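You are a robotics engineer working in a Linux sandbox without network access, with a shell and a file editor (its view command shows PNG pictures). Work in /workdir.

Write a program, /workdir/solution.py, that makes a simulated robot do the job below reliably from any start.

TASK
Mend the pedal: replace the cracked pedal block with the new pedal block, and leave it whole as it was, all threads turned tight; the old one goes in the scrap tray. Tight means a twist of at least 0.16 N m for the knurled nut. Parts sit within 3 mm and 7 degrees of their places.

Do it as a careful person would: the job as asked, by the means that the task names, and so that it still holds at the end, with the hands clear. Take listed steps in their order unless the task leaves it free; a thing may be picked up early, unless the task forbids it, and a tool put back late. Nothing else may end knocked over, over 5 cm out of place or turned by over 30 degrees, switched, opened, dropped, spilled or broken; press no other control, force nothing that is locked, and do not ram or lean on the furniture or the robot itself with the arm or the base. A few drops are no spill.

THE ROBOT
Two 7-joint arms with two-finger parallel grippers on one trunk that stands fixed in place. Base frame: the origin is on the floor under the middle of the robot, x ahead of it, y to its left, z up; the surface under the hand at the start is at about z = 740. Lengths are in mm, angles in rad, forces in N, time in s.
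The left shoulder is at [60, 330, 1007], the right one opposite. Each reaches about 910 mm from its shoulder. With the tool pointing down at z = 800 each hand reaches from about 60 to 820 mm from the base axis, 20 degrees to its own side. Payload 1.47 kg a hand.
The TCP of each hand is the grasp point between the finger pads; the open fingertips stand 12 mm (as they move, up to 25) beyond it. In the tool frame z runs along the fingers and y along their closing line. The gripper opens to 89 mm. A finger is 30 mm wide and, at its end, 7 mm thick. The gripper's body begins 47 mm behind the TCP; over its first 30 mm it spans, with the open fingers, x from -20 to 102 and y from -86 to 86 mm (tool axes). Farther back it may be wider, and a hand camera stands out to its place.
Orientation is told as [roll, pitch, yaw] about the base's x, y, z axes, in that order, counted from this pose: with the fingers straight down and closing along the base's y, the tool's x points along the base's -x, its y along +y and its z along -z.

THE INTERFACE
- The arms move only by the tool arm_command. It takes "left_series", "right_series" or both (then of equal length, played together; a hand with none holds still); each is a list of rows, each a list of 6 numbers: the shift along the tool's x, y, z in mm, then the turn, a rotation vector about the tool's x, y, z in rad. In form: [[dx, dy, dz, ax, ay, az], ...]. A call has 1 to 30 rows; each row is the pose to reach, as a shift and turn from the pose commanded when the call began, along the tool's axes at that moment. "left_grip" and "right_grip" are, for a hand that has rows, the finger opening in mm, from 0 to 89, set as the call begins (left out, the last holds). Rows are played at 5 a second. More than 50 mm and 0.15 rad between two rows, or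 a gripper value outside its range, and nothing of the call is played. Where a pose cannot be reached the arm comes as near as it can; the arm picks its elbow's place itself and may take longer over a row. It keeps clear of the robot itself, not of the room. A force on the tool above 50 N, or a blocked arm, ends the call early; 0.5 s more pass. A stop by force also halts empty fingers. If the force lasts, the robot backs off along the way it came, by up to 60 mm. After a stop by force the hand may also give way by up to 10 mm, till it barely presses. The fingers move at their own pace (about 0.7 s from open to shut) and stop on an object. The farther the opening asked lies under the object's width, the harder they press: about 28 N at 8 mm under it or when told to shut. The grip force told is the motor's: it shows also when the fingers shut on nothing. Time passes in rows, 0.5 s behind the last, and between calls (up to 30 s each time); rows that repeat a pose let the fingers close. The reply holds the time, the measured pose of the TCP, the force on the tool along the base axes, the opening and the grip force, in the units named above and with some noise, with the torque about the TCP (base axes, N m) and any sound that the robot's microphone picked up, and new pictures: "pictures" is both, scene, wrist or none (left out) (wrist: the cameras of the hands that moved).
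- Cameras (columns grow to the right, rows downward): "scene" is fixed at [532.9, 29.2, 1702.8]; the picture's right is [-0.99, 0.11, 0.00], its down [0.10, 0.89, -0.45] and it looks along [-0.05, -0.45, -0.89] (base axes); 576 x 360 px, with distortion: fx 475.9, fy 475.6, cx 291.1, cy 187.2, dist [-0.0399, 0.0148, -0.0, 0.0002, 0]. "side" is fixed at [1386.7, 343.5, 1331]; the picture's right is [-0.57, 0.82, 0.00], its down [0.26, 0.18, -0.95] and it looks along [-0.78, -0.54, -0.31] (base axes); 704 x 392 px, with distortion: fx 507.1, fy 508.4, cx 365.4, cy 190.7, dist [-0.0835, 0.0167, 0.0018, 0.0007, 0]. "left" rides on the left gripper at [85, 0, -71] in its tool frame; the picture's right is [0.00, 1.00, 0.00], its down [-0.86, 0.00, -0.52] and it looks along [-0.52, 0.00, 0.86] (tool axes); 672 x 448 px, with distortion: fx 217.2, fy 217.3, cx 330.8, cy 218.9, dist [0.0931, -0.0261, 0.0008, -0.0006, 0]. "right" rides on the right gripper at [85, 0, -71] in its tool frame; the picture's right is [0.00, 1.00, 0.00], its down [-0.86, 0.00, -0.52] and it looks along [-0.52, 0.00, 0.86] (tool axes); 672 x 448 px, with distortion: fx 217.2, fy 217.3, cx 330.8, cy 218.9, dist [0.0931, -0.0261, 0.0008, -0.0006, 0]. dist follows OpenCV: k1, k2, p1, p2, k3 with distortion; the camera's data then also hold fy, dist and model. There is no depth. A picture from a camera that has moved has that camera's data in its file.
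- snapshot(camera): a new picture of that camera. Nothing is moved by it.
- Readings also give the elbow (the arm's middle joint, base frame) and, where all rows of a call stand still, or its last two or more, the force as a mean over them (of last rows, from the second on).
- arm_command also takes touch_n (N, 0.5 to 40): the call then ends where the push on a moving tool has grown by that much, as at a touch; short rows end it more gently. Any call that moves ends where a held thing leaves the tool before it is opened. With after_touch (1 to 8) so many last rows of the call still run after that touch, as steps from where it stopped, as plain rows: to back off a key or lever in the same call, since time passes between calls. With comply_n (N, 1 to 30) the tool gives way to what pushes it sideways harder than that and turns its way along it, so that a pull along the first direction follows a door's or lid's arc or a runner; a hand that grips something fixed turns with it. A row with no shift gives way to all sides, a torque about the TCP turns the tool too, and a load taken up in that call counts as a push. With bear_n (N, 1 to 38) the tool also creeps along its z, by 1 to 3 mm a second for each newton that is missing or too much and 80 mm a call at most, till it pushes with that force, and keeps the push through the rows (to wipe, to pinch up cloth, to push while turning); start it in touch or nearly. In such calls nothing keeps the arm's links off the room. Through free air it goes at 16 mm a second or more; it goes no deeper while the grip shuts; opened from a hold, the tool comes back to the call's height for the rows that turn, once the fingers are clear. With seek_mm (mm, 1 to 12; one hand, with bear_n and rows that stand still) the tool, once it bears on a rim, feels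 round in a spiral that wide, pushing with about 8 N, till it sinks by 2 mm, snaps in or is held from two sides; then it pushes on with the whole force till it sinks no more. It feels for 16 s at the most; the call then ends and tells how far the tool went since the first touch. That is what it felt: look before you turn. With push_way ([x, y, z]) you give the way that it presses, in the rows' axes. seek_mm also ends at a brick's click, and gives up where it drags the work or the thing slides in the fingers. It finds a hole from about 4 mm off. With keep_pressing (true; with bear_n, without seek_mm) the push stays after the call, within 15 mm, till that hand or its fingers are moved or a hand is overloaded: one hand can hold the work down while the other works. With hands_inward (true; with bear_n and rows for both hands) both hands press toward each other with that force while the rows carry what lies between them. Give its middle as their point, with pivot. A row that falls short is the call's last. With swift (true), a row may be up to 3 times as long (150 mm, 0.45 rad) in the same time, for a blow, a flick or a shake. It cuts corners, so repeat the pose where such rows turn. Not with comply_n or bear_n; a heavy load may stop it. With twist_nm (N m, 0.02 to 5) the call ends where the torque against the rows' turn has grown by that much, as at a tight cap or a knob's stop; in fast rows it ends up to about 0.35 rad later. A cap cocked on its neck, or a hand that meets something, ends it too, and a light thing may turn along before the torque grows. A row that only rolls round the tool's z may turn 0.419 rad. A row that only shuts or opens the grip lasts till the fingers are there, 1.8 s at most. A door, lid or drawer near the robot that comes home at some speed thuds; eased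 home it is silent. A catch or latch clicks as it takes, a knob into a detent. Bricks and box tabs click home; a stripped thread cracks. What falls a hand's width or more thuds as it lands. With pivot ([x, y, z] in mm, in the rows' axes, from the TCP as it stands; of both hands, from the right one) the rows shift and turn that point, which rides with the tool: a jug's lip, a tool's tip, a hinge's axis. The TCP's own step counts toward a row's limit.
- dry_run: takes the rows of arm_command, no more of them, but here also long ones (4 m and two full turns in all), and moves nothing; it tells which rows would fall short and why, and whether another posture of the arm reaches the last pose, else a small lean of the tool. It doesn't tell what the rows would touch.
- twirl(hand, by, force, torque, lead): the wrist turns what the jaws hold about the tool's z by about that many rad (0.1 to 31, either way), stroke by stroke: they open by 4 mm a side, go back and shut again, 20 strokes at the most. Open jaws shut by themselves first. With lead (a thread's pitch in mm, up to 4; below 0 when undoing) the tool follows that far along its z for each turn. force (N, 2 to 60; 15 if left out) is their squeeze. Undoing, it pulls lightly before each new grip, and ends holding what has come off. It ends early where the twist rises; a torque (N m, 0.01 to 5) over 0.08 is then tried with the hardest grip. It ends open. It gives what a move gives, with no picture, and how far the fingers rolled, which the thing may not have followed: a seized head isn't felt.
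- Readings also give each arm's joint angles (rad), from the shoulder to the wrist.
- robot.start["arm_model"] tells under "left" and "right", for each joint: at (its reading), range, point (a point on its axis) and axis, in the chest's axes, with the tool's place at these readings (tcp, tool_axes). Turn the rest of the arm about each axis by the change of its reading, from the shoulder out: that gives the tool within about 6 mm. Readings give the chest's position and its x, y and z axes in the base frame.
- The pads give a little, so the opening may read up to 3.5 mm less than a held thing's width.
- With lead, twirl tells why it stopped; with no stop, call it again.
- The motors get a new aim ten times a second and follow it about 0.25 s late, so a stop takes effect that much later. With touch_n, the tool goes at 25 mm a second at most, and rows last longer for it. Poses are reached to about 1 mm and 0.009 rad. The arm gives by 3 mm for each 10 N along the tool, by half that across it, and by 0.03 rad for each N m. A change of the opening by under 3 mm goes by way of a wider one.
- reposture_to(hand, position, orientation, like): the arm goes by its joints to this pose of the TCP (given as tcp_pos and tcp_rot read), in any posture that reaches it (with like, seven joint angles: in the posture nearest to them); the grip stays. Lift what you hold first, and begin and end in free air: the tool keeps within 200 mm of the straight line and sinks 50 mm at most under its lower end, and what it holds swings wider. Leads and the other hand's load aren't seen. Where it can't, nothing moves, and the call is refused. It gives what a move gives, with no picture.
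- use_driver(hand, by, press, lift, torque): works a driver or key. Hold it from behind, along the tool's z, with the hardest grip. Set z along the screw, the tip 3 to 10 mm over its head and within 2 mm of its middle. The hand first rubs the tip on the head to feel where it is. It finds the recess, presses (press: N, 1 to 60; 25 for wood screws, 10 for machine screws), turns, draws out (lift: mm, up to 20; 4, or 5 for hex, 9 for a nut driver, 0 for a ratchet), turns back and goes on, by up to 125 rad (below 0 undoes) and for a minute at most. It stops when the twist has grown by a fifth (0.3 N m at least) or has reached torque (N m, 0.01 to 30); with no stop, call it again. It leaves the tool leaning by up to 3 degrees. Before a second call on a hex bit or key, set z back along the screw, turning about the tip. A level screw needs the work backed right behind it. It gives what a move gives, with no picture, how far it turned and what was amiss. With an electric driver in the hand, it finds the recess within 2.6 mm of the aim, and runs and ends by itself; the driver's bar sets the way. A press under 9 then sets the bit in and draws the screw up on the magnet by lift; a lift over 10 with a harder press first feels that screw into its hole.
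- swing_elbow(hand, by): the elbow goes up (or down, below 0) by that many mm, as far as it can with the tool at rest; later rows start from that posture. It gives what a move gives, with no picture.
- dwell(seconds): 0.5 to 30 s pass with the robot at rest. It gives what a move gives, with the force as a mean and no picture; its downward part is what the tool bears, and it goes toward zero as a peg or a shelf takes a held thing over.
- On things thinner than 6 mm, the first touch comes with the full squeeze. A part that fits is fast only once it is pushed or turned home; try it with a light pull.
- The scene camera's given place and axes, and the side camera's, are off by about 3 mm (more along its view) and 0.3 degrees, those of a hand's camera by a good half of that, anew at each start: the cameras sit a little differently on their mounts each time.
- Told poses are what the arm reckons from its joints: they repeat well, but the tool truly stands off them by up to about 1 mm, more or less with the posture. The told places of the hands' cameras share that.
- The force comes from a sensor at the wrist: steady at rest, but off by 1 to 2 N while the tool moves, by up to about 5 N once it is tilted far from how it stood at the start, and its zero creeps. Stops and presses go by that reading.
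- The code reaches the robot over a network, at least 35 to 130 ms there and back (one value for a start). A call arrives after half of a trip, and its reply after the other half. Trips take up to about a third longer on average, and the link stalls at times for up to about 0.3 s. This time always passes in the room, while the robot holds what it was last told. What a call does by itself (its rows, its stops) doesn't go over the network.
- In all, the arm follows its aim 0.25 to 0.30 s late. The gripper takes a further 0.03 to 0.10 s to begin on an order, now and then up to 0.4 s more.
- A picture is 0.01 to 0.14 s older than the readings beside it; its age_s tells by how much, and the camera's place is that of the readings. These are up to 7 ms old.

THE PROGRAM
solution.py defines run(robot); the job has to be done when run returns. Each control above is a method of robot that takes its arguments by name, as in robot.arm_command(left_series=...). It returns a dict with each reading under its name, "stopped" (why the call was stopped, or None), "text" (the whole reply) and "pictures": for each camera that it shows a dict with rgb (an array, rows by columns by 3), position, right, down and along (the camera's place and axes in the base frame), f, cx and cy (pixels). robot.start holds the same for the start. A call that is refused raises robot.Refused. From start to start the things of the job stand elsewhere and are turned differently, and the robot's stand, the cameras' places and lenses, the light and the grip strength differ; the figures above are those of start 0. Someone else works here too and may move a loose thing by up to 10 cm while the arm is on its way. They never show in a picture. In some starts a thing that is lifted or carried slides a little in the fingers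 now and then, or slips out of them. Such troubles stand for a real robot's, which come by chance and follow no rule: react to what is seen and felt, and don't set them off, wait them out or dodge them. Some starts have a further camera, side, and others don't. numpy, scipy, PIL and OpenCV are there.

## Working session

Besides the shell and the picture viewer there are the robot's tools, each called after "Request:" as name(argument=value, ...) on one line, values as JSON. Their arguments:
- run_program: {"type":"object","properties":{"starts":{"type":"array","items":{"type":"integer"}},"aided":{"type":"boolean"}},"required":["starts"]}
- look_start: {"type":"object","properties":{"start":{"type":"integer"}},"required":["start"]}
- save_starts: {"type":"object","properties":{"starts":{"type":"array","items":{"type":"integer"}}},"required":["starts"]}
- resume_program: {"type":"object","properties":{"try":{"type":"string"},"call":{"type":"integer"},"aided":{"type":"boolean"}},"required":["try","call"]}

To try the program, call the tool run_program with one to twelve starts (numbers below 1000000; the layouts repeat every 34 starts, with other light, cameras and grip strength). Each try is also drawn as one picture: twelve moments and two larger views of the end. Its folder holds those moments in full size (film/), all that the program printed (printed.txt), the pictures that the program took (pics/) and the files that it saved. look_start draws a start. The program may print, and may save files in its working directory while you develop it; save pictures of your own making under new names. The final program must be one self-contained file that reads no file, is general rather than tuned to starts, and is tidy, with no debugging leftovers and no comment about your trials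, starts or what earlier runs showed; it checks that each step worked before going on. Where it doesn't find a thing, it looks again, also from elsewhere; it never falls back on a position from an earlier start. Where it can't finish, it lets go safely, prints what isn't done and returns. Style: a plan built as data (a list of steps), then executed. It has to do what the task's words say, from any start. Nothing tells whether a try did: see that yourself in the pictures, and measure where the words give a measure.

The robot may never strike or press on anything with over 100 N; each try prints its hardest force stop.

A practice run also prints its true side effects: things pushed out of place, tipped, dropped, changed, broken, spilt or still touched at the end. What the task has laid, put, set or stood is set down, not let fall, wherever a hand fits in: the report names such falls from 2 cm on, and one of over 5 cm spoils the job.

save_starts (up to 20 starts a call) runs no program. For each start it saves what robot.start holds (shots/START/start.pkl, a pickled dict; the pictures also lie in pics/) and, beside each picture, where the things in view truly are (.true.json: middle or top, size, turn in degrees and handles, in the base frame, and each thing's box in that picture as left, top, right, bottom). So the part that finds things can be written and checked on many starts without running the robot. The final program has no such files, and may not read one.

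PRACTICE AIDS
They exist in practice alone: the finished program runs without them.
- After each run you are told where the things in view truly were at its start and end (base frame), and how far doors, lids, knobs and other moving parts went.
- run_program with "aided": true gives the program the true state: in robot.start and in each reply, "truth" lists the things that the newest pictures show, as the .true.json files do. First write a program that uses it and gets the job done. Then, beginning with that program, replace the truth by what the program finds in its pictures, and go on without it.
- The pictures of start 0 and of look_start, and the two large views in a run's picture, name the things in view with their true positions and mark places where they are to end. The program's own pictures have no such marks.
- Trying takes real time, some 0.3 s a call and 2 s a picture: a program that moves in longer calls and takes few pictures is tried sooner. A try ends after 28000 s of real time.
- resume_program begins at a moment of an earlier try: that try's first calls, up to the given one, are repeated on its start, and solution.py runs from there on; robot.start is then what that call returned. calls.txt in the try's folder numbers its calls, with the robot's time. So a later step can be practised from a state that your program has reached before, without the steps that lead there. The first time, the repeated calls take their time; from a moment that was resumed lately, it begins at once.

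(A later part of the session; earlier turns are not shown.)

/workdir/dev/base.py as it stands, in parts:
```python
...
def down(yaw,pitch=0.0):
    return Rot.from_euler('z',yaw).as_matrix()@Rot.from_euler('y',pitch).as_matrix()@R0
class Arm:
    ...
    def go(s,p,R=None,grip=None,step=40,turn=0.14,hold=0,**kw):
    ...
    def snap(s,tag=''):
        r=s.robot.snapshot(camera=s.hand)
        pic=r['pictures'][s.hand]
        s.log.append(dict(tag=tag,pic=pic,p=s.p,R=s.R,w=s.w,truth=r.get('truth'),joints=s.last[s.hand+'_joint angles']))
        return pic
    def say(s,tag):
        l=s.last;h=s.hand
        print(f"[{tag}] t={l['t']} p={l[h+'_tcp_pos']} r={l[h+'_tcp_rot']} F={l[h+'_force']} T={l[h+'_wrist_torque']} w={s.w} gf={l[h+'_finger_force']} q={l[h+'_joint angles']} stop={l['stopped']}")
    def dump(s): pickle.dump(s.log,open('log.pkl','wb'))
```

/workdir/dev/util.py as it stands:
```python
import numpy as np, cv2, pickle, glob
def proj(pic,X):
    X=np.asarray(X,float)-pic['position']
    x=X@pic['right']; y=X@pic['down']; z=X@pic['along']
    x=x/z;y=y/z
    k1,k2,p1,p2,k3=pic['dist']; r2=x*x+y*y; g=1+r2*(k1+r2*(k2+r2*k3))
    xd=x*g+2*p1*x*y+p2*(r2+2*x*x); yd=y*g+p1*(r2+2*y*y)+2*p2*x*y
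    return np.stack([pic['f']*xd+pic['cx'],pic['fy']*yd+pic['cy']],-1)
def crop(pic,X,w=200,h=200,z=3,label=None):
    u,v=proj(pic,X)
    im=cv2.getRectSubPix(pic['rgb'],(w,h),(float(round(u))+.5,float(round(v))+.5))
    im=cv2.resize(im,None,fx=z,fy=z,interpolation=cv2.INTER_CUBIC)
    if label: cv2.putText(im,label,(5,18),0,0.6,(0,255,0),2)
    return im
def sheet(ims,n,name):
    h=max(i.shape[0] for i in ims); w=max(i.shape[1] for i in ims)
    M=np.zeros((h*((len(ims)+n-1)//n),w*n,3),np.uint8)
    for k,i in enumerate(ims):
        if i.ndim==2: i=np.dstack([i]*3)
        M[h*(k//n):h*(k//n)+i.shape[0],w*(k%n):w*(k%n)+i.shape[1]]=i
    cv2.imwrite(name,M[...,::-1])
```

View /workdir/dev/a.png

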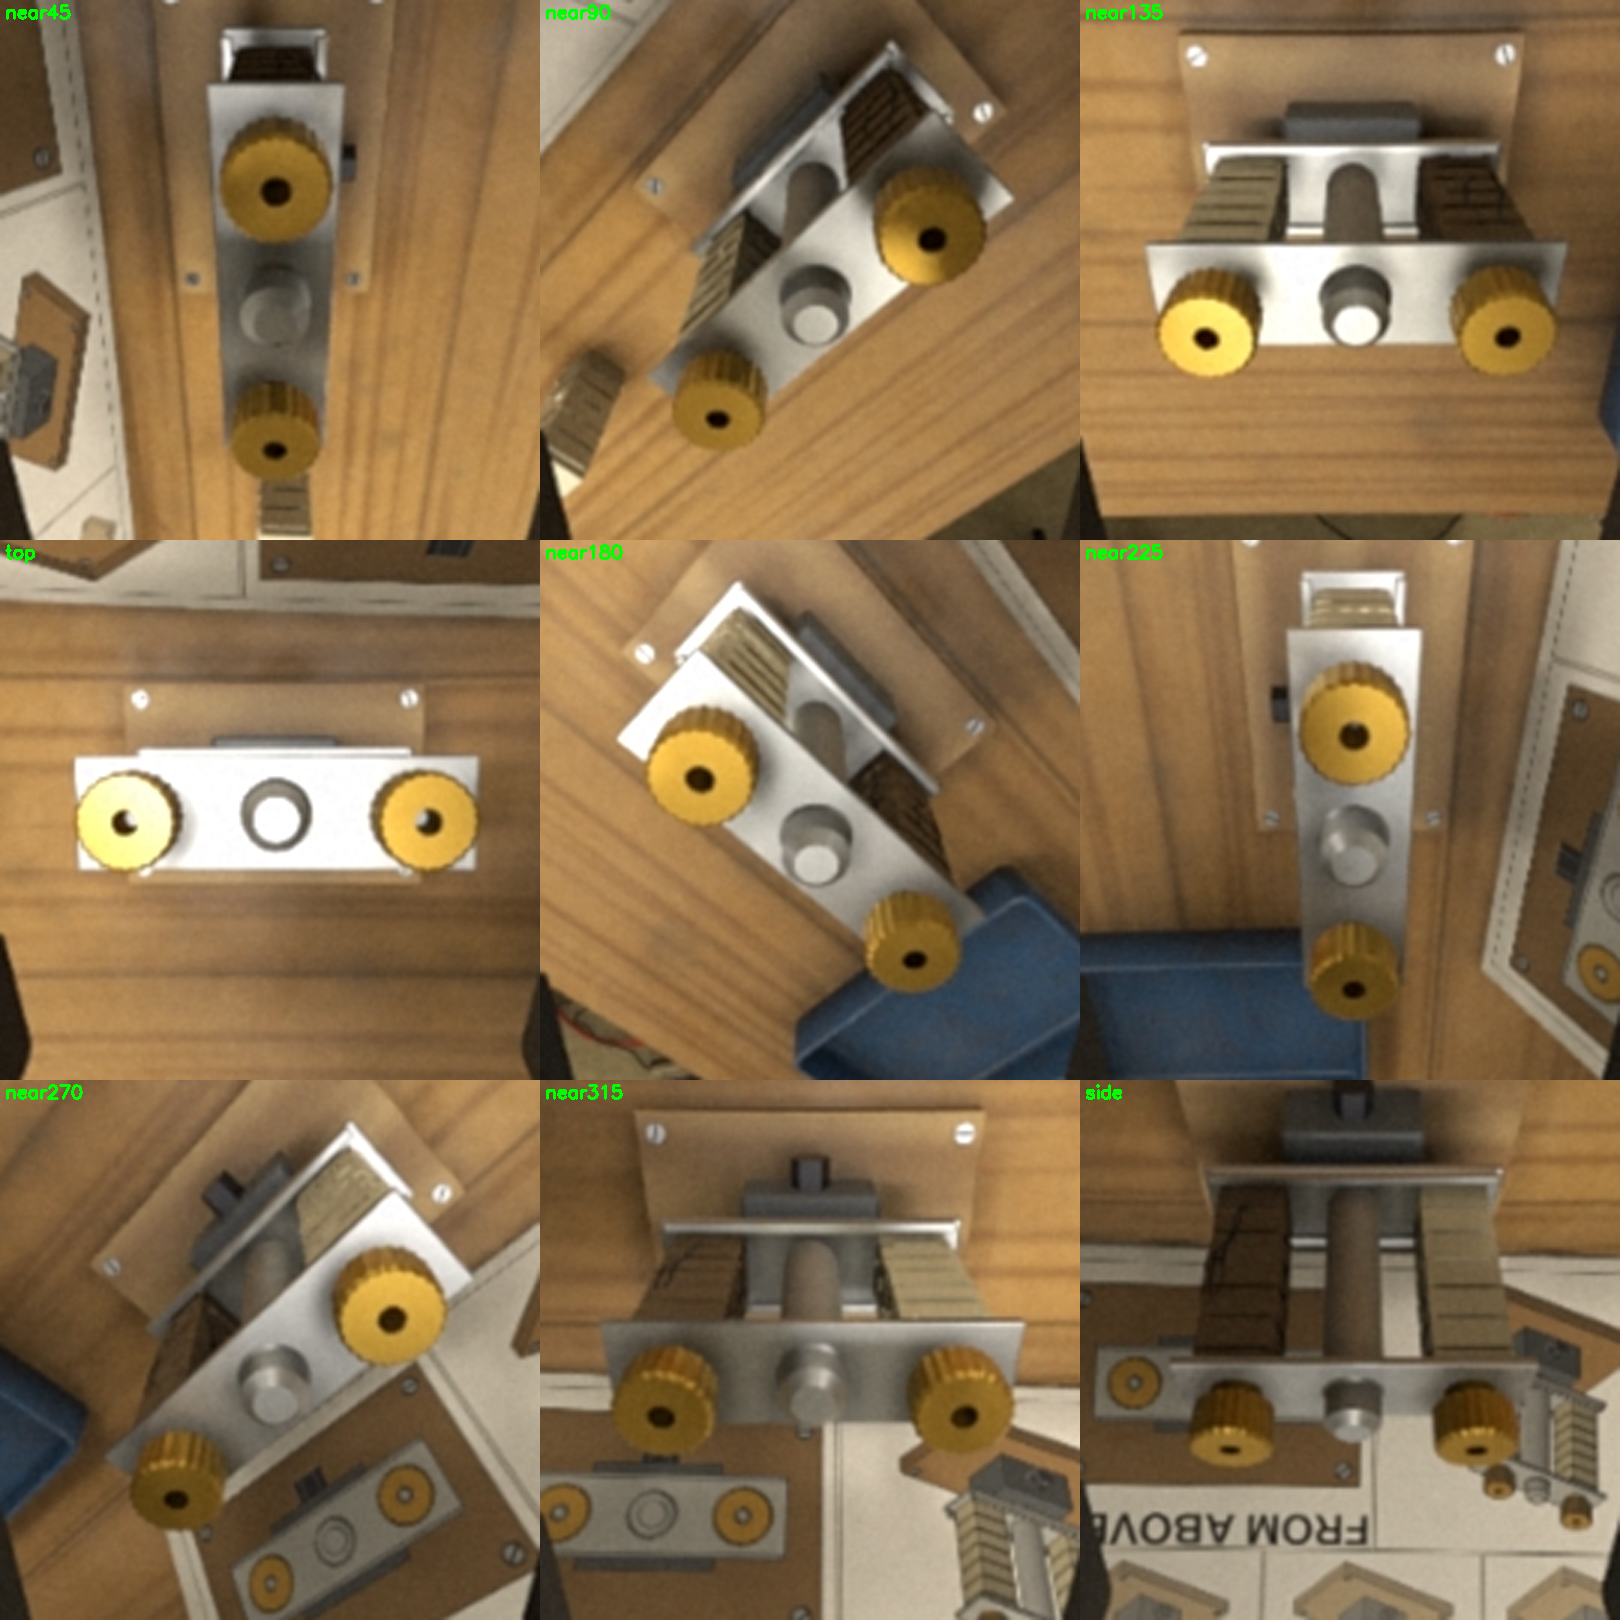

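View /workdir/dev/b.png

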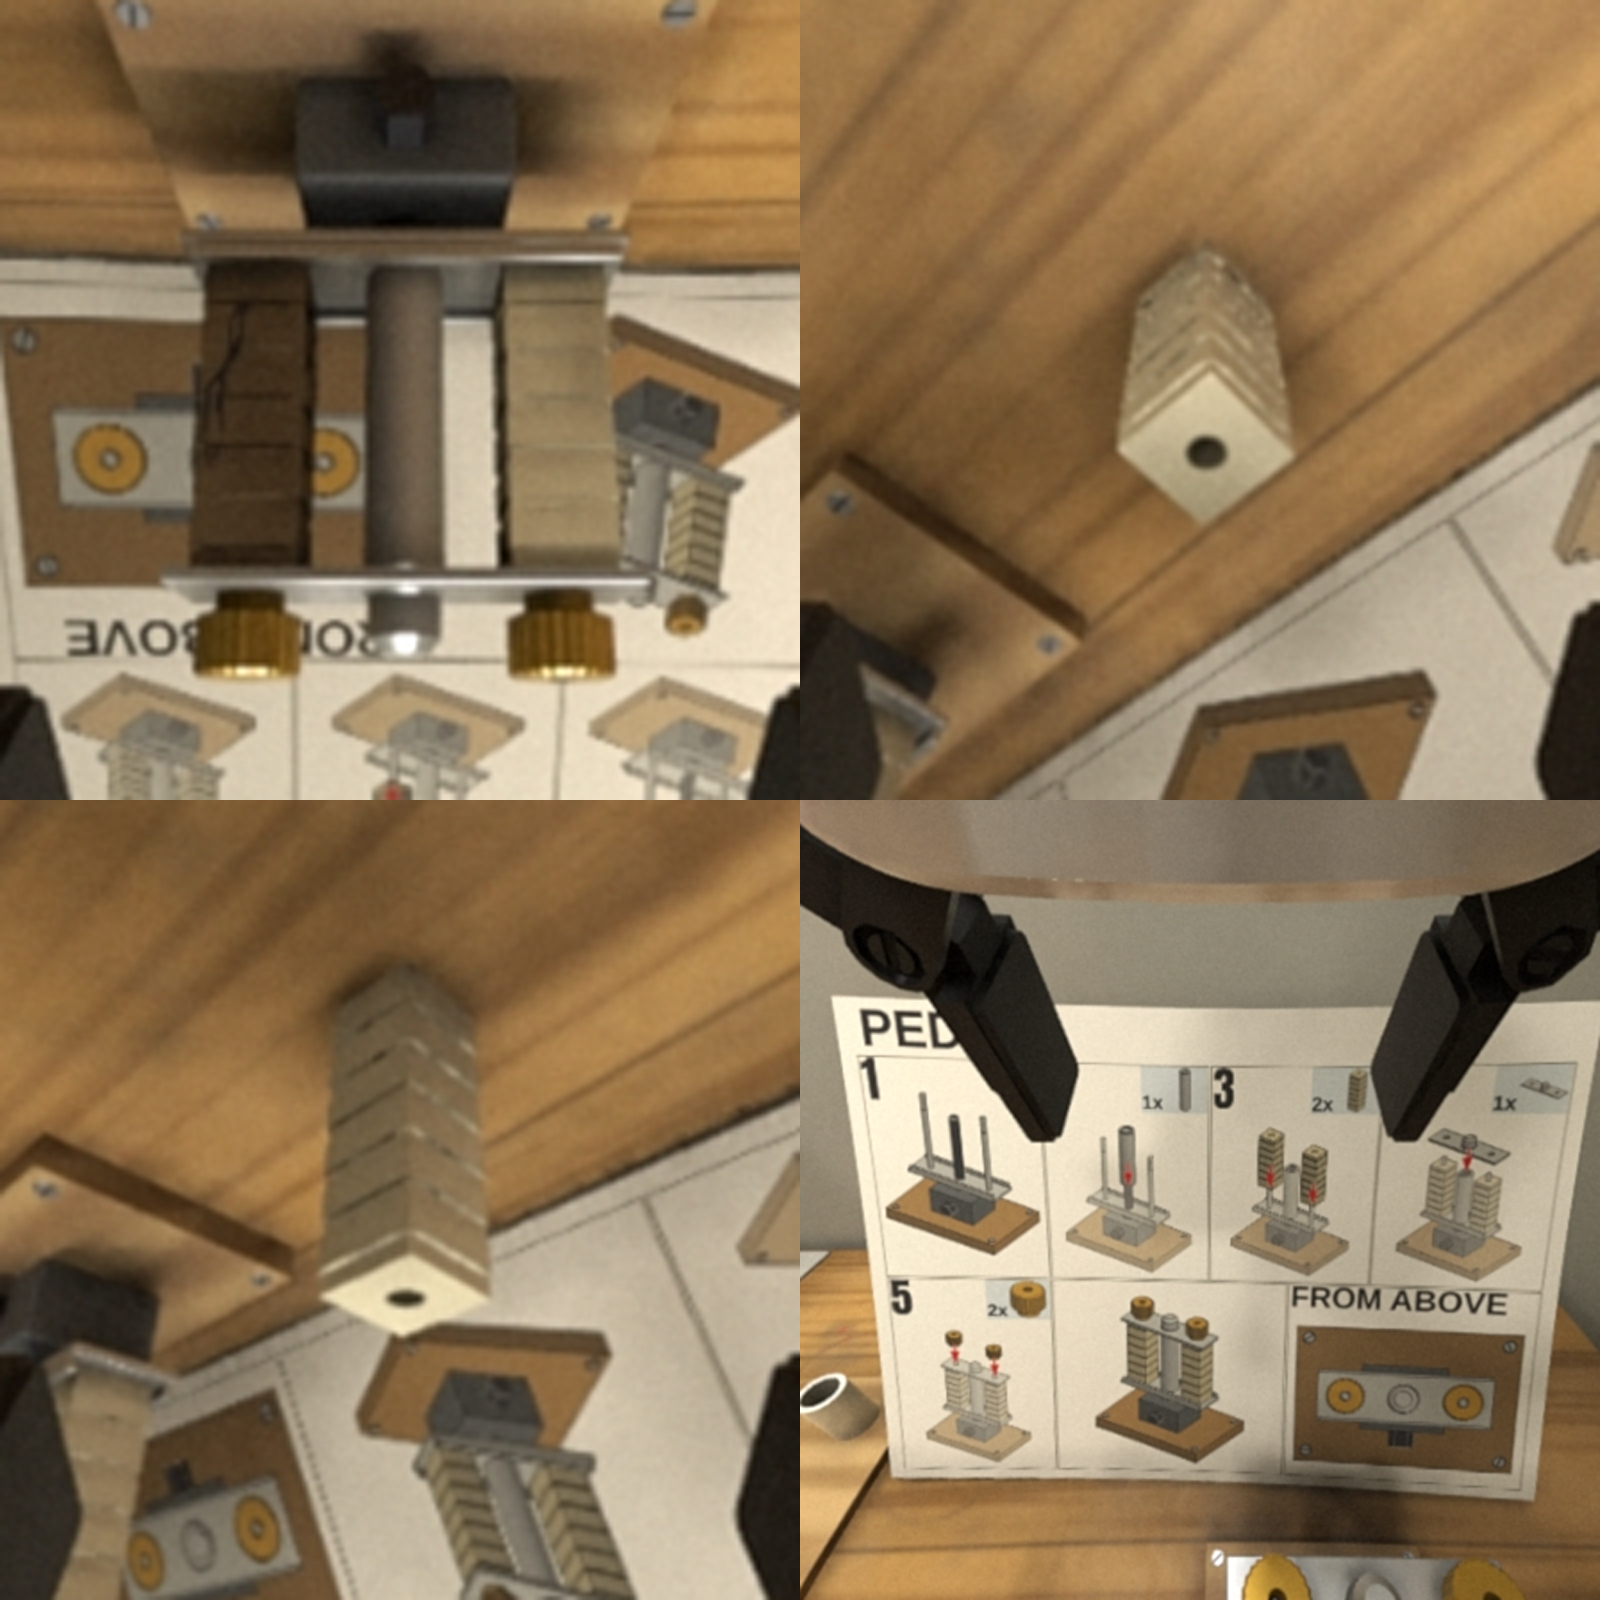

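```bash
cd /workdir; cat > dev/ex1.py <<'E'
def run(robot):
    b=Arm(robot,'right')
    b.go([280,-330,1160]); b.say('park')
    a=Arm(robot,'left'); a.last=b.last
    P=np.array([558.6,77.8,0.]); u=np.array([1,1,0])/2**.5; v=np.array([-1,1,0])/2**.5; Z=np.array([0,0,1.])
    D=np.radians
    S=P+v*120
    a.go(S+Z*1000,down(D(100)))
    R=down(D(135))
    for g in (89,60,40,30,22,10,0):
        a.go(S+Z*775,R,grip=g,hold=4); a.snap(f'g{g}')
        a.go(S+Z*745,R,touch_n=3,step=3); a.say(f'touch {g}')
        r=robot.dwell(seconds=0.5); a.last=r; a.say('  dwell')
    print(a.last['text'])
    a.go(S+Z*950,R,grip=40)
    N=P+u*33
    R=down(D(180))
    a.go(N+Z*950,R,hold=2); a.snap('above')
    a.go(N+Z*896,R,hold=2,touch_n=5); a.say('at nut'); a.snap('at')
    for k in range(4):
        r=robot.twirl(hand='left',by=-6.28,force=30,torque=1.0,lead=-1.0); a.last=r; print(r['text']); print({k:v for k,v in r.items() if k not in('text','pictures','truth') and not k.startswith(('left_','right_','chest'))}); a.snap('tw')
        print([t for t in a.log[-1]['truth'] if 'nut' in t['name']])
    a.dump()
E
cat dev/base.py dev/ex1.py > solution.py
```

```text
(no output)
```

Request:
run_program(starts=[5], aided=true)

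```text
start 5: the program ran to its end; ended at 195 s after 43 calls; force stops 0; side effects: none; picture: runs/005_start5/film.png
truly, at the start (base frame, mm): pedal block middle [582.0, 101.0, 826.0], turned -135.0 degrees; pedal block middle [667.0, 193.0, 776.0], turned -137.0 degrees; pedal barrel middle [559.0, 78.0, 825.0], turned -135.0 degrees; pedal end plate middle [559.0, 78.0, 870.0], turned -135.0 degrees; knurled nut middle [582.0, 101.0, 874.0], turned -135.0 degrees; knurled nut middle [535.0, 54.0, 874.0], turned -135.0 degrees; cracked pedal block middle [535.0, 54.0, 826.0], turned -135.0 degrees; scrap tray top [385.0, 0.0, 744.0], turned -134.0 degrees; scrap tray middle [385.0, 0.0, 755.0], turned -134.0 degrees; leaflet middle [721.0, 0.0, 873.0], turned -137.0 degrees
truly, at the end (base frame, mm): pedal block middle [582.0, 101.0, 826.0], turned -135.0 degrees; pedal block middle [667.0, 193.0, 776.0], turned -137.0 degrees; pedal barrel middle [559.0, 78.0, 825.0], turned -135.0 degrees; pedal end plate middle [559.0, 78.0, 870.0], turned -135.0 degrees; knurled nut middle [582.0, 101.0, 878.0], turned -135.0 degrees; knurled nut middle [535.0, 54.0, 874.0], turned -135.0 degrees; cracked pedal block middle [535.0, 54.0, 826.0], turned -135.0 degrees; scrap tray top [385.0, 0.0, 744.0], turned -134.0 degrees; leaflet middle [721.0, 0.0, 873.0], turned -137.0 degrees; scrap tray middle [385.0, 0.0, 755.0], turned -134.0 degrees; rubber pad middle [776.0, 310.0, 755.0], turned -135.0 degrees; saddle washer middle [732.0, 354.0, 758.0], turned -135.0 degrees; nose spacer middle [866.0, 221.0, 771.0], turned -135.0 degrees; saddle wing nut middle [687.0, 399.0, 760.0], turned -45.0 degrees; rubber pad middle [822.0, 355.0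, 755.0], turned -135.0 degrees; spring cup middle [866.0, 310.0, 754.0], turned -135.0 degrees
 force: [0.27, -0.11, -0.37]
left_wrist_torque: [0.01, 0.05, 0.0]
left_gripper_width: 32.8
left_finger_force: 0.1
left_joint angles: [0.548, 0.394, -0.148, 1.717, 0.044, 1.035, 0.396]
left_elbow: [201.1, 253.0, 1257.8]
right_tcp_pos: [280.3, -330.2, 1159.8]
right_tcp_rot: [0.0, 0.0, 0.0]
right_force: [0.0, 0.0, 0.1]
right_mean force: [0.02, -0.04, 0.17]
right_wrist_torque: [-0.01, 0.01, 0.0]
right_gripper_width: 88.8
right_finger_force: 0.1
right_joint angles: [0.82, -0.901, -0.361, 2.101, -0.297, 1.895, -2.649]
right_elbow: [-62.0, -488.0, 1227.1]
chest position: [-0.1, -0.1, 1006.9]
chest axes: [[1.0, 0.0, 0.0], [0.0, 1.0, 0.0], [0.0, 0.0, 1.0]]
fingers rolled: -6.283
strokes: 4
{'stopped': None, 't': 158.5, 'fingers rolled': -6.283, 'strokes': 4}
[{'name': 'knurled nut', 'centre': [582.0, 101.0, 877.0], 'size': [22.0, 22.0, 18.0], 'yaw': -135.0, 'tilt': 0, 'foot_top_z': [868.0, 886.0]}, {'name': 'knurled nut', 'centre': [535.0, 54.0, 874.0], 'size': [22.0, 22.0, 18.0], 'yaw': -135.0, 'tilt': 0, 'foot_top_z': [865.0, 883.0]}, {'name': 'saddle wing nut', 'centre': [687.0, 399.0, 760.0], 'size': [41.0, 17.0, 23.0], 'yaw': -45.0, 'tilt': 0, 'foot_top_z': [749.0, 772.0]}]
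t: 194.5
left_tcp_pos: [582.0, 100.4, 903.7]
left_tcp_rot: [-0.025, 0.009, -3.136]
left_force: [0.2, 0.0, -0.4]
left_mean force: [0.23, -0.08, -0.42]
left_wrist_torque: [0.0, 0.05, 0.0]
left_gripper_width: 32.8
left_finger_force: 0.0
left_joint angles: [0.459, 0.391, -0.042, 1.712, -0.012, 1.04, 0.433]
left_elbow: [205.1, 261.2, 1258.0]
right_tcp_pos: [280.3, -330.2, 1159.8]
right_tcp_rot: [0.0, 0.0, 0.0]
right_force: [-0.1, 0.0, 0.2]
right_mean force: [-0.15, -0.14, 0.21]
right_wrist_torque: [0.0, -0.02, 0.01]
right_gripper_width: 88.8
right_finger_force: 0.1
right_joint angles: [0.82, -0.901, -0.361, 2.101, -0.297, 1.895, -2.649]
right_elbow: [-62.0, -488.0, 1227.1]
chest position: [-0.1, -0.1, 1006.9]
chest axes: [[1.0, 0.0, 0.0], [0.0, 1.0, 0.0], [0.0, 0.0, 1.0]]
fingers rolled: -6.283
strokes: 4
{'stopped': None, 't': 194.5, 'fingers rolled': -6.283, 'strokes': 4}
[{'name': 'knurled nut', 'centre': [582.0, 101.0, 878.0], 'size': [22.0, 22.0, 18.0], 'yaw': -135.0, 'tilt': 0, 'foot_top_z': [869.0, 887.0]}, {'name': 'knurled nut', 'centre': [535.0, 54.0, 874.0], 'size': [22.0, 22.0, 18.0], 'yaw': -135.0, 'tilt': 0, 'foot_top_z': [865.0, 883.0]}, {'name': 'saddle wing nut', 'centre': [687.0, 399.0, 760.0], 'size': [41.0, 17.0, 23.0], 'yaw': -45.0, 'tilt': 0, 'foot_top_z': [749.0, 772.0]}]
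```

```bash
cd /workdir; grep -v -E '^(right_|chest|left_elbow|left_joint|\[\{)' runs/005_start5/printed.txt | cut -c1-200; cd dev; python3 -c "
from util import *
L=pickle.load(open('../runs/005_start5/log.pkl','rb'))
sheet([L[i]['pic']['rgb'] for i in (0,3,6,7,8,12)],2,'a.png')
"
```

```text
[park] t=1.8 p=[280.1, -330.5, 1159.6] r=[0.003, -0.002, 0.0] F=[-0.2, -0.1, 0.1] T=[0.01, -0.01, 0.01] w=88.8 gf=0.1 q=[0.819, -0.906, -0.363, 2.103, -0.295, 1.894, -2.649] stop=None
[touch 89] t=10.2 p=[474.2, 162.3, 752.1] r=[0.0, 0.004, 2.36] F=[0.1, 0.3, 0.4] T=[-0.07, 0.02, 0.01] w=88.8 gf=0.1 q=[1.185, 0.466, -0.763, 2.304, 0.614, 0.571, -0.838] stop=stopped in row 10 (left 
[  dwell] t=11.3 p=[474.0, 162.3, 752.1] r=[0.0, 0.005, 2.36] F=[0.3, 0.2, 0.3] T=[-0.04, 0.04, 0.01] w=88.8 gf=0.1 q=[1.185, 0.466, -0.763, 2.306, 0.614, 0.571, -0.838] stop=None
[touch 60] t=14.9 p=[473.9, 163.0, 760.9] r=[0.0, 0.0, 2.356] F=[0.0, 0.0, 0.8] T=[-0.04, 0.03, 0.0] w=60.1 gf=0.2 q=[1.194, 0.438, -0.78, 2.309, 0.569, 0.588, -0.812] stop=stopped in row 7 (left hand
[  dwell] t=16.0 p=[473.9, 161.9, 761.2] r=[0.0, 0.0, 2.356] F=[0.1, 0.0, 0.3] T=[0.0, 0.03, 0.0] w=60.1 gf=0.1 q=[1.196, 0.44, -0.78, 2.307, 0.567, 0.588, -0.808] stop=None
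[touch 40] t=19.4 p=[473.6, 163.1, 764.1] r=[0.0, 0.0, 2.356] F=[0.2, 0.1, 0.6] T=[0.0, 0.02, 0.0] w=39.9 gf=0.0 q=[1.196, 0.428, -0.784, 2.311, 0.552, 0.592, -0.799] stop=stopped in row 6 (left hand)
[  dwell] t=20.5 p=[473.6, 163.1, 764.1] r=[0.0, 0.0, 2.356] F=[0.1, 0.1, 0.1] T=[-0.02, 0.01, 0.01] w=39.9 gf=0.1 q=[1.196, 0.428, -0.784, 2.311, 0.552, 0.592, -0.799] stop=None
[touch 30] t=23.8 p=[473.9, 162.8, 764.9] r=[0.0, 0.0, 2.356] F=[0.0, 0.1, 0.2] T=[-0.04, 0.01, 0.0] w=30.0 gf=0.8 q=[1.19, 0.422, -0.778, 2.311, 0.543, 0.592, -0.792] stop=stopped in row 5 (left hand
[  dwell] t=24.9 p=[473.8, 162.8, 764.9] r=[0.0, 0.0, 2.356] F=[0.1, 0.3, 0.3] T=[-0.03, 0.01, 0.0] w=30.0 gf=0.1 q=[1.192, 0.422, -0.78, 2.311, 0.543, 0.59, -0.792] stop=None
[touch 22] t=28.2 p=[474.3, 162.9, 765.1] r=[0.0, 0.0, 2.356] F=[0.0, -0.1, 0.4] T=[0.0, 0.02, 0.0] w=22.1 gf=0.0 q=[1.185, 0.421, -0.773, 2.309, 0.536, 0.59, -0.789] stop=stopped in row 5 (left hand)
[  dwell] t=29.3 p=[474.2, 162.8, 765.1] r=[0.0, 0.0, 2.356] F=[0.2, 0.2, 0.3] T=[-0.02, 0.03, 0.0] w=22.1 gf=0.0 q=[1.185, 0.419, -0.773, 2.311, 0.536, 0.59, -0.787] stop=None
[touch 10] t=32.6 p=[474.1, 162.2, 765.1] r=[0.0, 0.0, 2.356] F=[0.0, 0.2, 0.2] T=[-0.03, 0.01, 0.0] w=10.1 gf=0.0 q=[1.18, 0.419, -0.768, 2.309, 0.532, 0.588, -0.784] stop=stopped in row 5 (left hand
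[  dwell] t=33.7 p=[473.9, 162.3, 765.1] r=[0.0, 0.0, 2.356] F=[0.0, 0.2, 0.2] T=[-0.03, 0.01, 0.0] w=10.1 gf=0.1 q=[1.18, 0.417, -0.768, 2.311, 0.532, 0.588, -0.784] stop=None
[touch 0] t=37.3 p=[473.0, 162.3, 764.3] r=[0.0, 0.0, 2.356] F=[-0.3, 0.4, 1.0] T=[-0.05, 0.0, 0.0] w=0.0 gf=22.7 q=[1.175, 0.415, -0.761, 2.314, 0.529, 0.585, -0.78] stop=stopped in row 6 (left hand)
[  dwell] t=38.4 p=[474.0, 162.4, 764.2] r=[0.0, 0.0, 2.356] F=[0.0, 0.1, 0.1] T=[-0.02, 0.0, 0.01] w=0.0 gf=22.5 q=[1.171, 0.417, -0.759, 2.311, 0.529, 0.585, -0.782] stop=None
t: 38.4
left_tcp_pos: [474.0, 162.4, 764.2]
left_tcp_rot: [0.0, 0.0, 2.356]
left_force: [0.0, 0.1, 0.1]
left_mean force: [-0.07, 0.12, 0.24]
left_wrist_torque: [-0.02, 0.0, 0.01]
left_gripper_width: 0.0
left_finger_force: 22.5
[at nut] t=45.4 p=[581.8, 101.1, 896.3] r=[0.0, 0.0, -3.138] F=[0.2, 0.2, 0.1] T=[-0.03, 0.01, 0.01] w=39.9 gf=0.1 q=[1.173, 0.593, -0.939, 1.703, 0.524, 1.119, 0.082] stop=None
t: 87.3
left_tcp_pos: [581.8, 100.9, 900.2]
left_tcp_rot: [-0.007, 0.005, -3.121]
left_force: [0.0, 0.0, 0.1]
left_mean force: [0.06, 0.0, 0.11]
left_wrist_torque: [0.0, 0.01, 0.0]
left_gripper_width: 52.7
left_finger_force: 0.0
fingers rolled: -6.283
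strokes: 4
{'stopped': None, 't': 87.3, 'fingers rolled': -6.283, 'strokes': 4}
t: 122.9
left_tcp_pos: [582.7, 100.7, 901.1]
left_tcp_rot: [-0.012, 0.004, -3.126]
left_force: [0.2, -0.2, -0.2]
left_mean force: [0.17, -0.18, -0.23]
left_wrist_torque: [0.03, 0.03, 0.0]
left_gripper_width: 32.8
left_finger_force: 0.1
fingers rolled: -6.283
strokes: 4
{'stopped': None, 't': 122.9, 'fingers rolled': -6.283, 'strokes': 4}
t: 158.5
left_tcp_pos: [581.6, 100.5, 902.9]
left_tcp_rot: [-0.018, 0.007, -3.135]
left_force: [0.3, -0.1, -0.4]
left_mean force: [0.27, -0.11, -0.37]
left_wrist_torque: [0.01, 0.05, 0.0]
left_gripper_width: 32.8
left_finger_force: 0.1
fingers rolled: -6.283
strokes: 4
{'stopped': None, 't': 158.5, 'fingers rolled': -6.283, 'strokes': 4}
t: 194.5
left_tcp_pos: [582.0, 100.4, 903.7]
left_tcp_rot: [-0.025, 0.009, -3.136]
left_force: [0.2, 0.0, -0.4]
left_mean force: [0.23, -0.08, -0.42]
left_wrist_torque: [0.0, 0.05, 0.0]
left_gripper_width: 32.8
left_finger_force: 0.0
fingers rolled: -6.283
strokes: 4
{'stopped': None, 't': 194.5, 'fingers rolled': -6.283, 'strokes': 4}
```

View /workdir/dev/a.png

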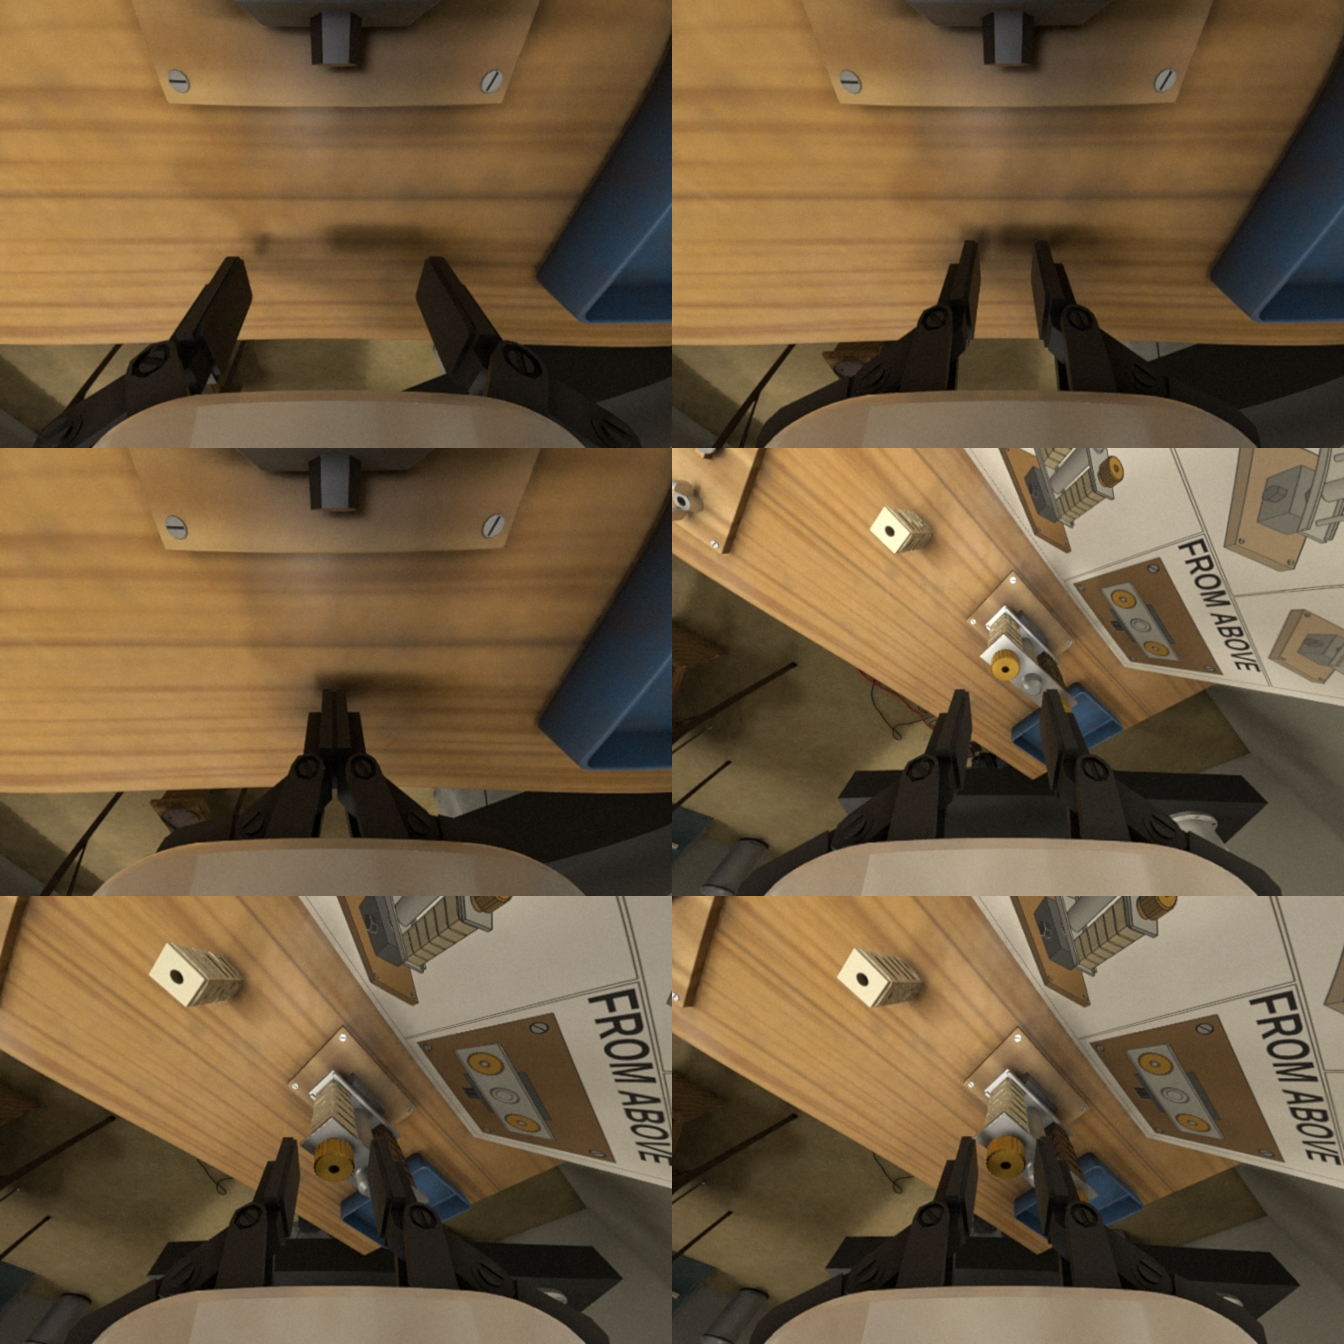

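```bash
cd /workdir; cat > dev/ex1.py <<'E'
def short(r):
    print({k:v for k,v in r.items() if k not in('text','pictures','truth') and not k.startswith(('left_','right_','chest'))})
def nuts(a):
    print('   ',[(t['centre'],t['yaw'],t['tilt']) for t in a.log[-1]['truth'] if 'knurled' in t['name']])
def run(robot):
    a=Arm(robot,'left')
    P=np.array([558.6,77.8,0.]); u=np.array([1,1,0])/2**.5; v=np.array([-1,1,0])/2**.5; Z=np.array([0,0,1.])
    D=np.radians
    N=P+u*33
    R=down(D(180))
    a.go(N+Z*900,R,hold=2,touch_n=5); a.say('at nut'); a.snap('at')
    for k in range(4):
        r=robot.twirl(hand='left',by=-12.56,force=15,lead=-1.0); a.last=r; a.say('tw'); short(r); a.snap('tw'); nuts(a)
        if a.w<25: print(r['text']); break
    a.go(a.p+Z*30,touch_n=10); a.say('up'); a.snap('up'); nuts(a)
    a.dump()
E
cat dev/base.py dev/ex1.py > solution.py
```

```text
(no output)
```

Request:
resume_program(try="005_start5", call=43, aided=true)

```text
start 5: the program ran to its end; ended at 268 s after 8 calls; force stops 0; side effects: pedal nut is still touched; picture: runs/006_start5/film.png
truly, at the start (base frame, mm): pedal block middle [582.0, 101.0, 826.0], turned -135.0 degrees; pedal block middle [667.0, 193.0, 776.0], turned -137.0 degrees; pedal barrel middle [559.0, 78.0, 825.0], turned -135.0 degrees; pedal end plate middle [559.0, 78.0, 870.0], turned -135.0 degrees; knurled nut middle [582.0, 101.0, 874.0], turned -135.0 degrees; knurled nut middle [535.0, 54.0, 874.0], turned -135.0 degrees; cracked pedal block middle [535.0, 54.0, 826.0], turned -135.0 degrees; scrap tray top [385.0, 0.0, 744.0], turned -134.0 degrees; scrap tray middle [385.0, 0.0, 755.0], turned -134.0 degrees; leaflet middle [721.0, 0.0, 873.0], turned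 -137.0 degrees
truly, at the end (base frame, mm): pedal block middle [582.0, 101.0, 826.0], turned -135.0 degrees; pedal block middle [667.0, 193.0, 776.0], turned -137.0 degrees; pedal barrel middle [559.0, 78.0, 825.0], turned -135.0 degrees; pedal end plate middle [558.0, 78.0, 870.0], turned -135.0 degrees; knurled nut middle [582.0, 102.0, 915.0], turned 4.0 degrees; knurled nut middle [535.0, 54.0, 874.0], turned -135.0 degrees; cracked pedal block middle [535.0, 54.0, 826.0], turned -135.0 degrees; scrap tray top [385.0, 0.0, 744.0], turned -134.0 degrees; leaflet middle [721.0, 0.0, 873.0], turned -137.0 degrees; scrap tray middle [385.0, 0.0, 755.0], turned -134.0 degrees; rubber pad middle [776.0, 310.0, 755.0], turned -135.0 degrees; saddle washer middle [732.0, 354.0, 758.0], turned -135.0 degrees; nose spacer middle [866.0, 221.0, 771.0], turned -135.0 degrees; saddle wing nut middle [687.0, 399.0, 760.0], turned -45.0 degrees; rubber pad middle [822.0, 355.0, 755.0], turned -135.0 degrees; spring cup middle [866.0, 310.0, 754.0], turned -135.0 degrees
[at nut] t=195.8 p=[581.8, 101.3, 900.3] r=[-0.005, 0.002, -3.136] F=[0.3, -0.1, -0.2] T=[0.01, 0.05, 0.0] w=32.8 gf=0.0 q=[0.447, 0.393, -0.037, 1.721, 0.009, 1.028, 0.414] stop=None
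[tw] t=257.4 p=[581.3, 101.1, 902.7] r=[-0.004, 0.005, 3.129] F=[0.4, -0.1, -0.4] T=[0.01, 0.07, 0.0] w=32.8 gf=0.1 q=[0.36, 0.386, 0.066, 1.724, -0.035, 1.028, 0.426] stop=None
{'stopped': None, 't': 257.4, 'fingers rolled': -12.566, 'strokes': 6}
    [([582.0, 101.0, 880.0], -136.0, 0), ([535.0, 54.0, 874.0], -135.0, 0)]
[tw] t=265.8 p=[581.5, 101.1, 907.9] r=[0.004, -0.002, -0.712] F=[0.4, 0.0, -0.8] T=[0.0, 0.09, 0.0] w=21.6 gf=27.9 q=[0.658, 0.394, -0.283, 1.714, 0.122, 1.047, 2.763] stop=it has come off its thread and is still held
{'stopped': 'it has come off its thread and is still held', 't': 265.8, 'fingers rolled': -2.443, 'strokes': 2}
    [([581.0, 101.0, 885.0], 4.0, 1), ([535.0, 54.0, 874.0], -135.0, 0)]
t: 265.8
left_tcp_pos: [581.5, 101.1, 907.9]
left_tcp_rot: [0.004, -0.002, -0.712]
left_force: [0.4, 0.0, -0.8]
left_wrist_torque: [0.0, 0.09, 0.0]
left_gripper_width: 21.6
left_finger_force: 27.9
left_joint angles: [0.658, 0.394, -0.283, 1.714, 0.122, 1.047, 2.763]
left_elbow: [195.1, 244.0, 1258.1]
right_tcp_pos: [280.6, -330.2, 1159.9]
right_tcp_rot: [0.0, 0.0, 0.0]
right_force: [0.0, 0.0, 0.4]
right_wrist_torque: [0.0, 0.0, 0.0]
right_gripper_width: 88.8
right_finger_force: 0.1
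right_joint angles: [0.82, -0.901, -0.361, 2.101, -0.297, 1.895, -2.649]
right_elbow: [-62.0, -488.1, 1227.0]
chest position: [-0.1, -0.1, 1006.9]
chest axes: [[1.0, 0.0, 0.0], [0.0, 1.0, 0.0], [0.0, 0.0, 1.0]]
fingers rolled: -2.443
strokes: 2
stopped: it has come off its thread and is still held
[up] t=267.7 p=[582.0, 101.3, 938.1] r=[0.004, -0.004, -0.712] F=[0.4, -0.1, -0.9] T=[0.02, 0.07, 0.0] w=21.6 gf=27.9 q=[0.658, 0.367, -0.288, 1.665, 0.11, 1.122, 2.77] stop=None
    [([582.0, 102.0, 915.0], 4.0, 1), ([535.0, 54.0, 874.0], -135.0, 0)]
```

```bash
cd /workdir; ls -la --time-style=full-iso runs runs/006_start5 runs/005_start5 | head -50; cat runs/006_start5/calls.txt | tail -12; cd dev; python3 -c "
from util import *
L=pickle.load(open('../runs/006_start5/log.pkl','rb'))
sheet([cv2.resize(l['pic']['rgb'][130:330,235:435],None,fx=4,fy=4,interpolation=cv2.INTER_CUBIC) for l in L[-2:]],2,'a.png')
"
```

```text
runs:
total 24
drwxr-xr-x 6 agent agent 4096 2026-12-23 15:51:34.539076279 +0000 .
drwxr-xr-x 7 agent agent 4096 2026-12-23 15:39:08.835040630 +0000 ..
drwxr-xr-x 4 agent agent 4096 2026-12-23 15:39:53.091042746 +0000 003_start0
drwxr-xr-x 4 agent agent 4096 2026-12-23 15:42:38.671050661 +0000 004_start5
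drwxr-xr-x 4 agent agent 4096 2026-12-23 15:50:27.499073074 +0000 005_start5
drwxr-xr-x 4 agent agent 4096 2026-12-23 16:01:10.027103791 +0000 006_start5

runs/005_start5:
total 13048
drwxr-xr-x 4 agent agent     4096 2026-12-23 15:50:27.499073074 +0000 .
drwxr-xr-x 6 agent agent     4096 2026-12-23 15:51:34.539076279 +0000 ..
-rw-r--r-- 1 agent agent      834 1970-01-01 00:00:00.000000000 +0000 calls.txt
drwxr-xr-x 2 agent agent     4096 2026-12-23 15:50:27.487073074 +0000 film
-rw-r--r-- 1 agent agent  1542011 1970-01-01 00:00:00.000000000 +0000 film.png
-rw-r--r-- 1 agent agent 11779970 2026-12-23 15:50:03.247071915 +0000 log.pkl
drwxr-xr-x 2 agent agent     4096 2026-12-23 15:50:03.227467661 +0000 pics
-rw-r--r-- 1 agent agent     9949 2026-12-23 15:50:03.235071914 +0000 printed.txt
-rw-r--r-- 1 agent agent     3046 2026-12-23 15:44:18.012503411 +0000 solution.py

runs/006_start5:
total 5060
drwxr-xr-x 4 agent agent    4096 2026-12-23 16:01:10.027103791 +0000 .
drwxr-xr-x 6 agent agent    4096 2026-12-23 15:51:34.539076279 +0000 ..
-rw-r--r-- 1 agent agent     994 1970-01-01 00:00:00.000000000 +0000 calls.txt
drwxr-xr-x 2 agent agent    4096 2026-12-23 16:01:10.011103790 +0000 film
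-rw-r--r-- 1 agent agent 1524279 1970-01-01 00:00:00.000000000 +0000 film.png
-rw-r--r-- 1 agent agent 3624354 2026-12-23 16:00:29.394110190 +0000 log.pkl
drwxr-xr-x 2 agent agent    4096 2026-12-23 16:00:29.378028796 +0000 pics
-rw-r--r-- 1 agent agent    1951 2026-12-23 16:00:29.391101848 +0000 printed.txt
-rw-r--r-- 1 agent agent    2766 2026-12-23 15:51:34.544550383 +0000 solution.py
40 158.5 s twirl
41 158.6 s snapshot
42 194.5 s twirl
43 194.5 s snapshot
44 195.8 s arm_command
45 195.8 s snapshot
46 257.4 s twirl
47 257.5 s snapshot
48 265.8 s twirl
49 265.8 s snapshot
50 267.7 s arm_command
51 267.7 s snapshot
```

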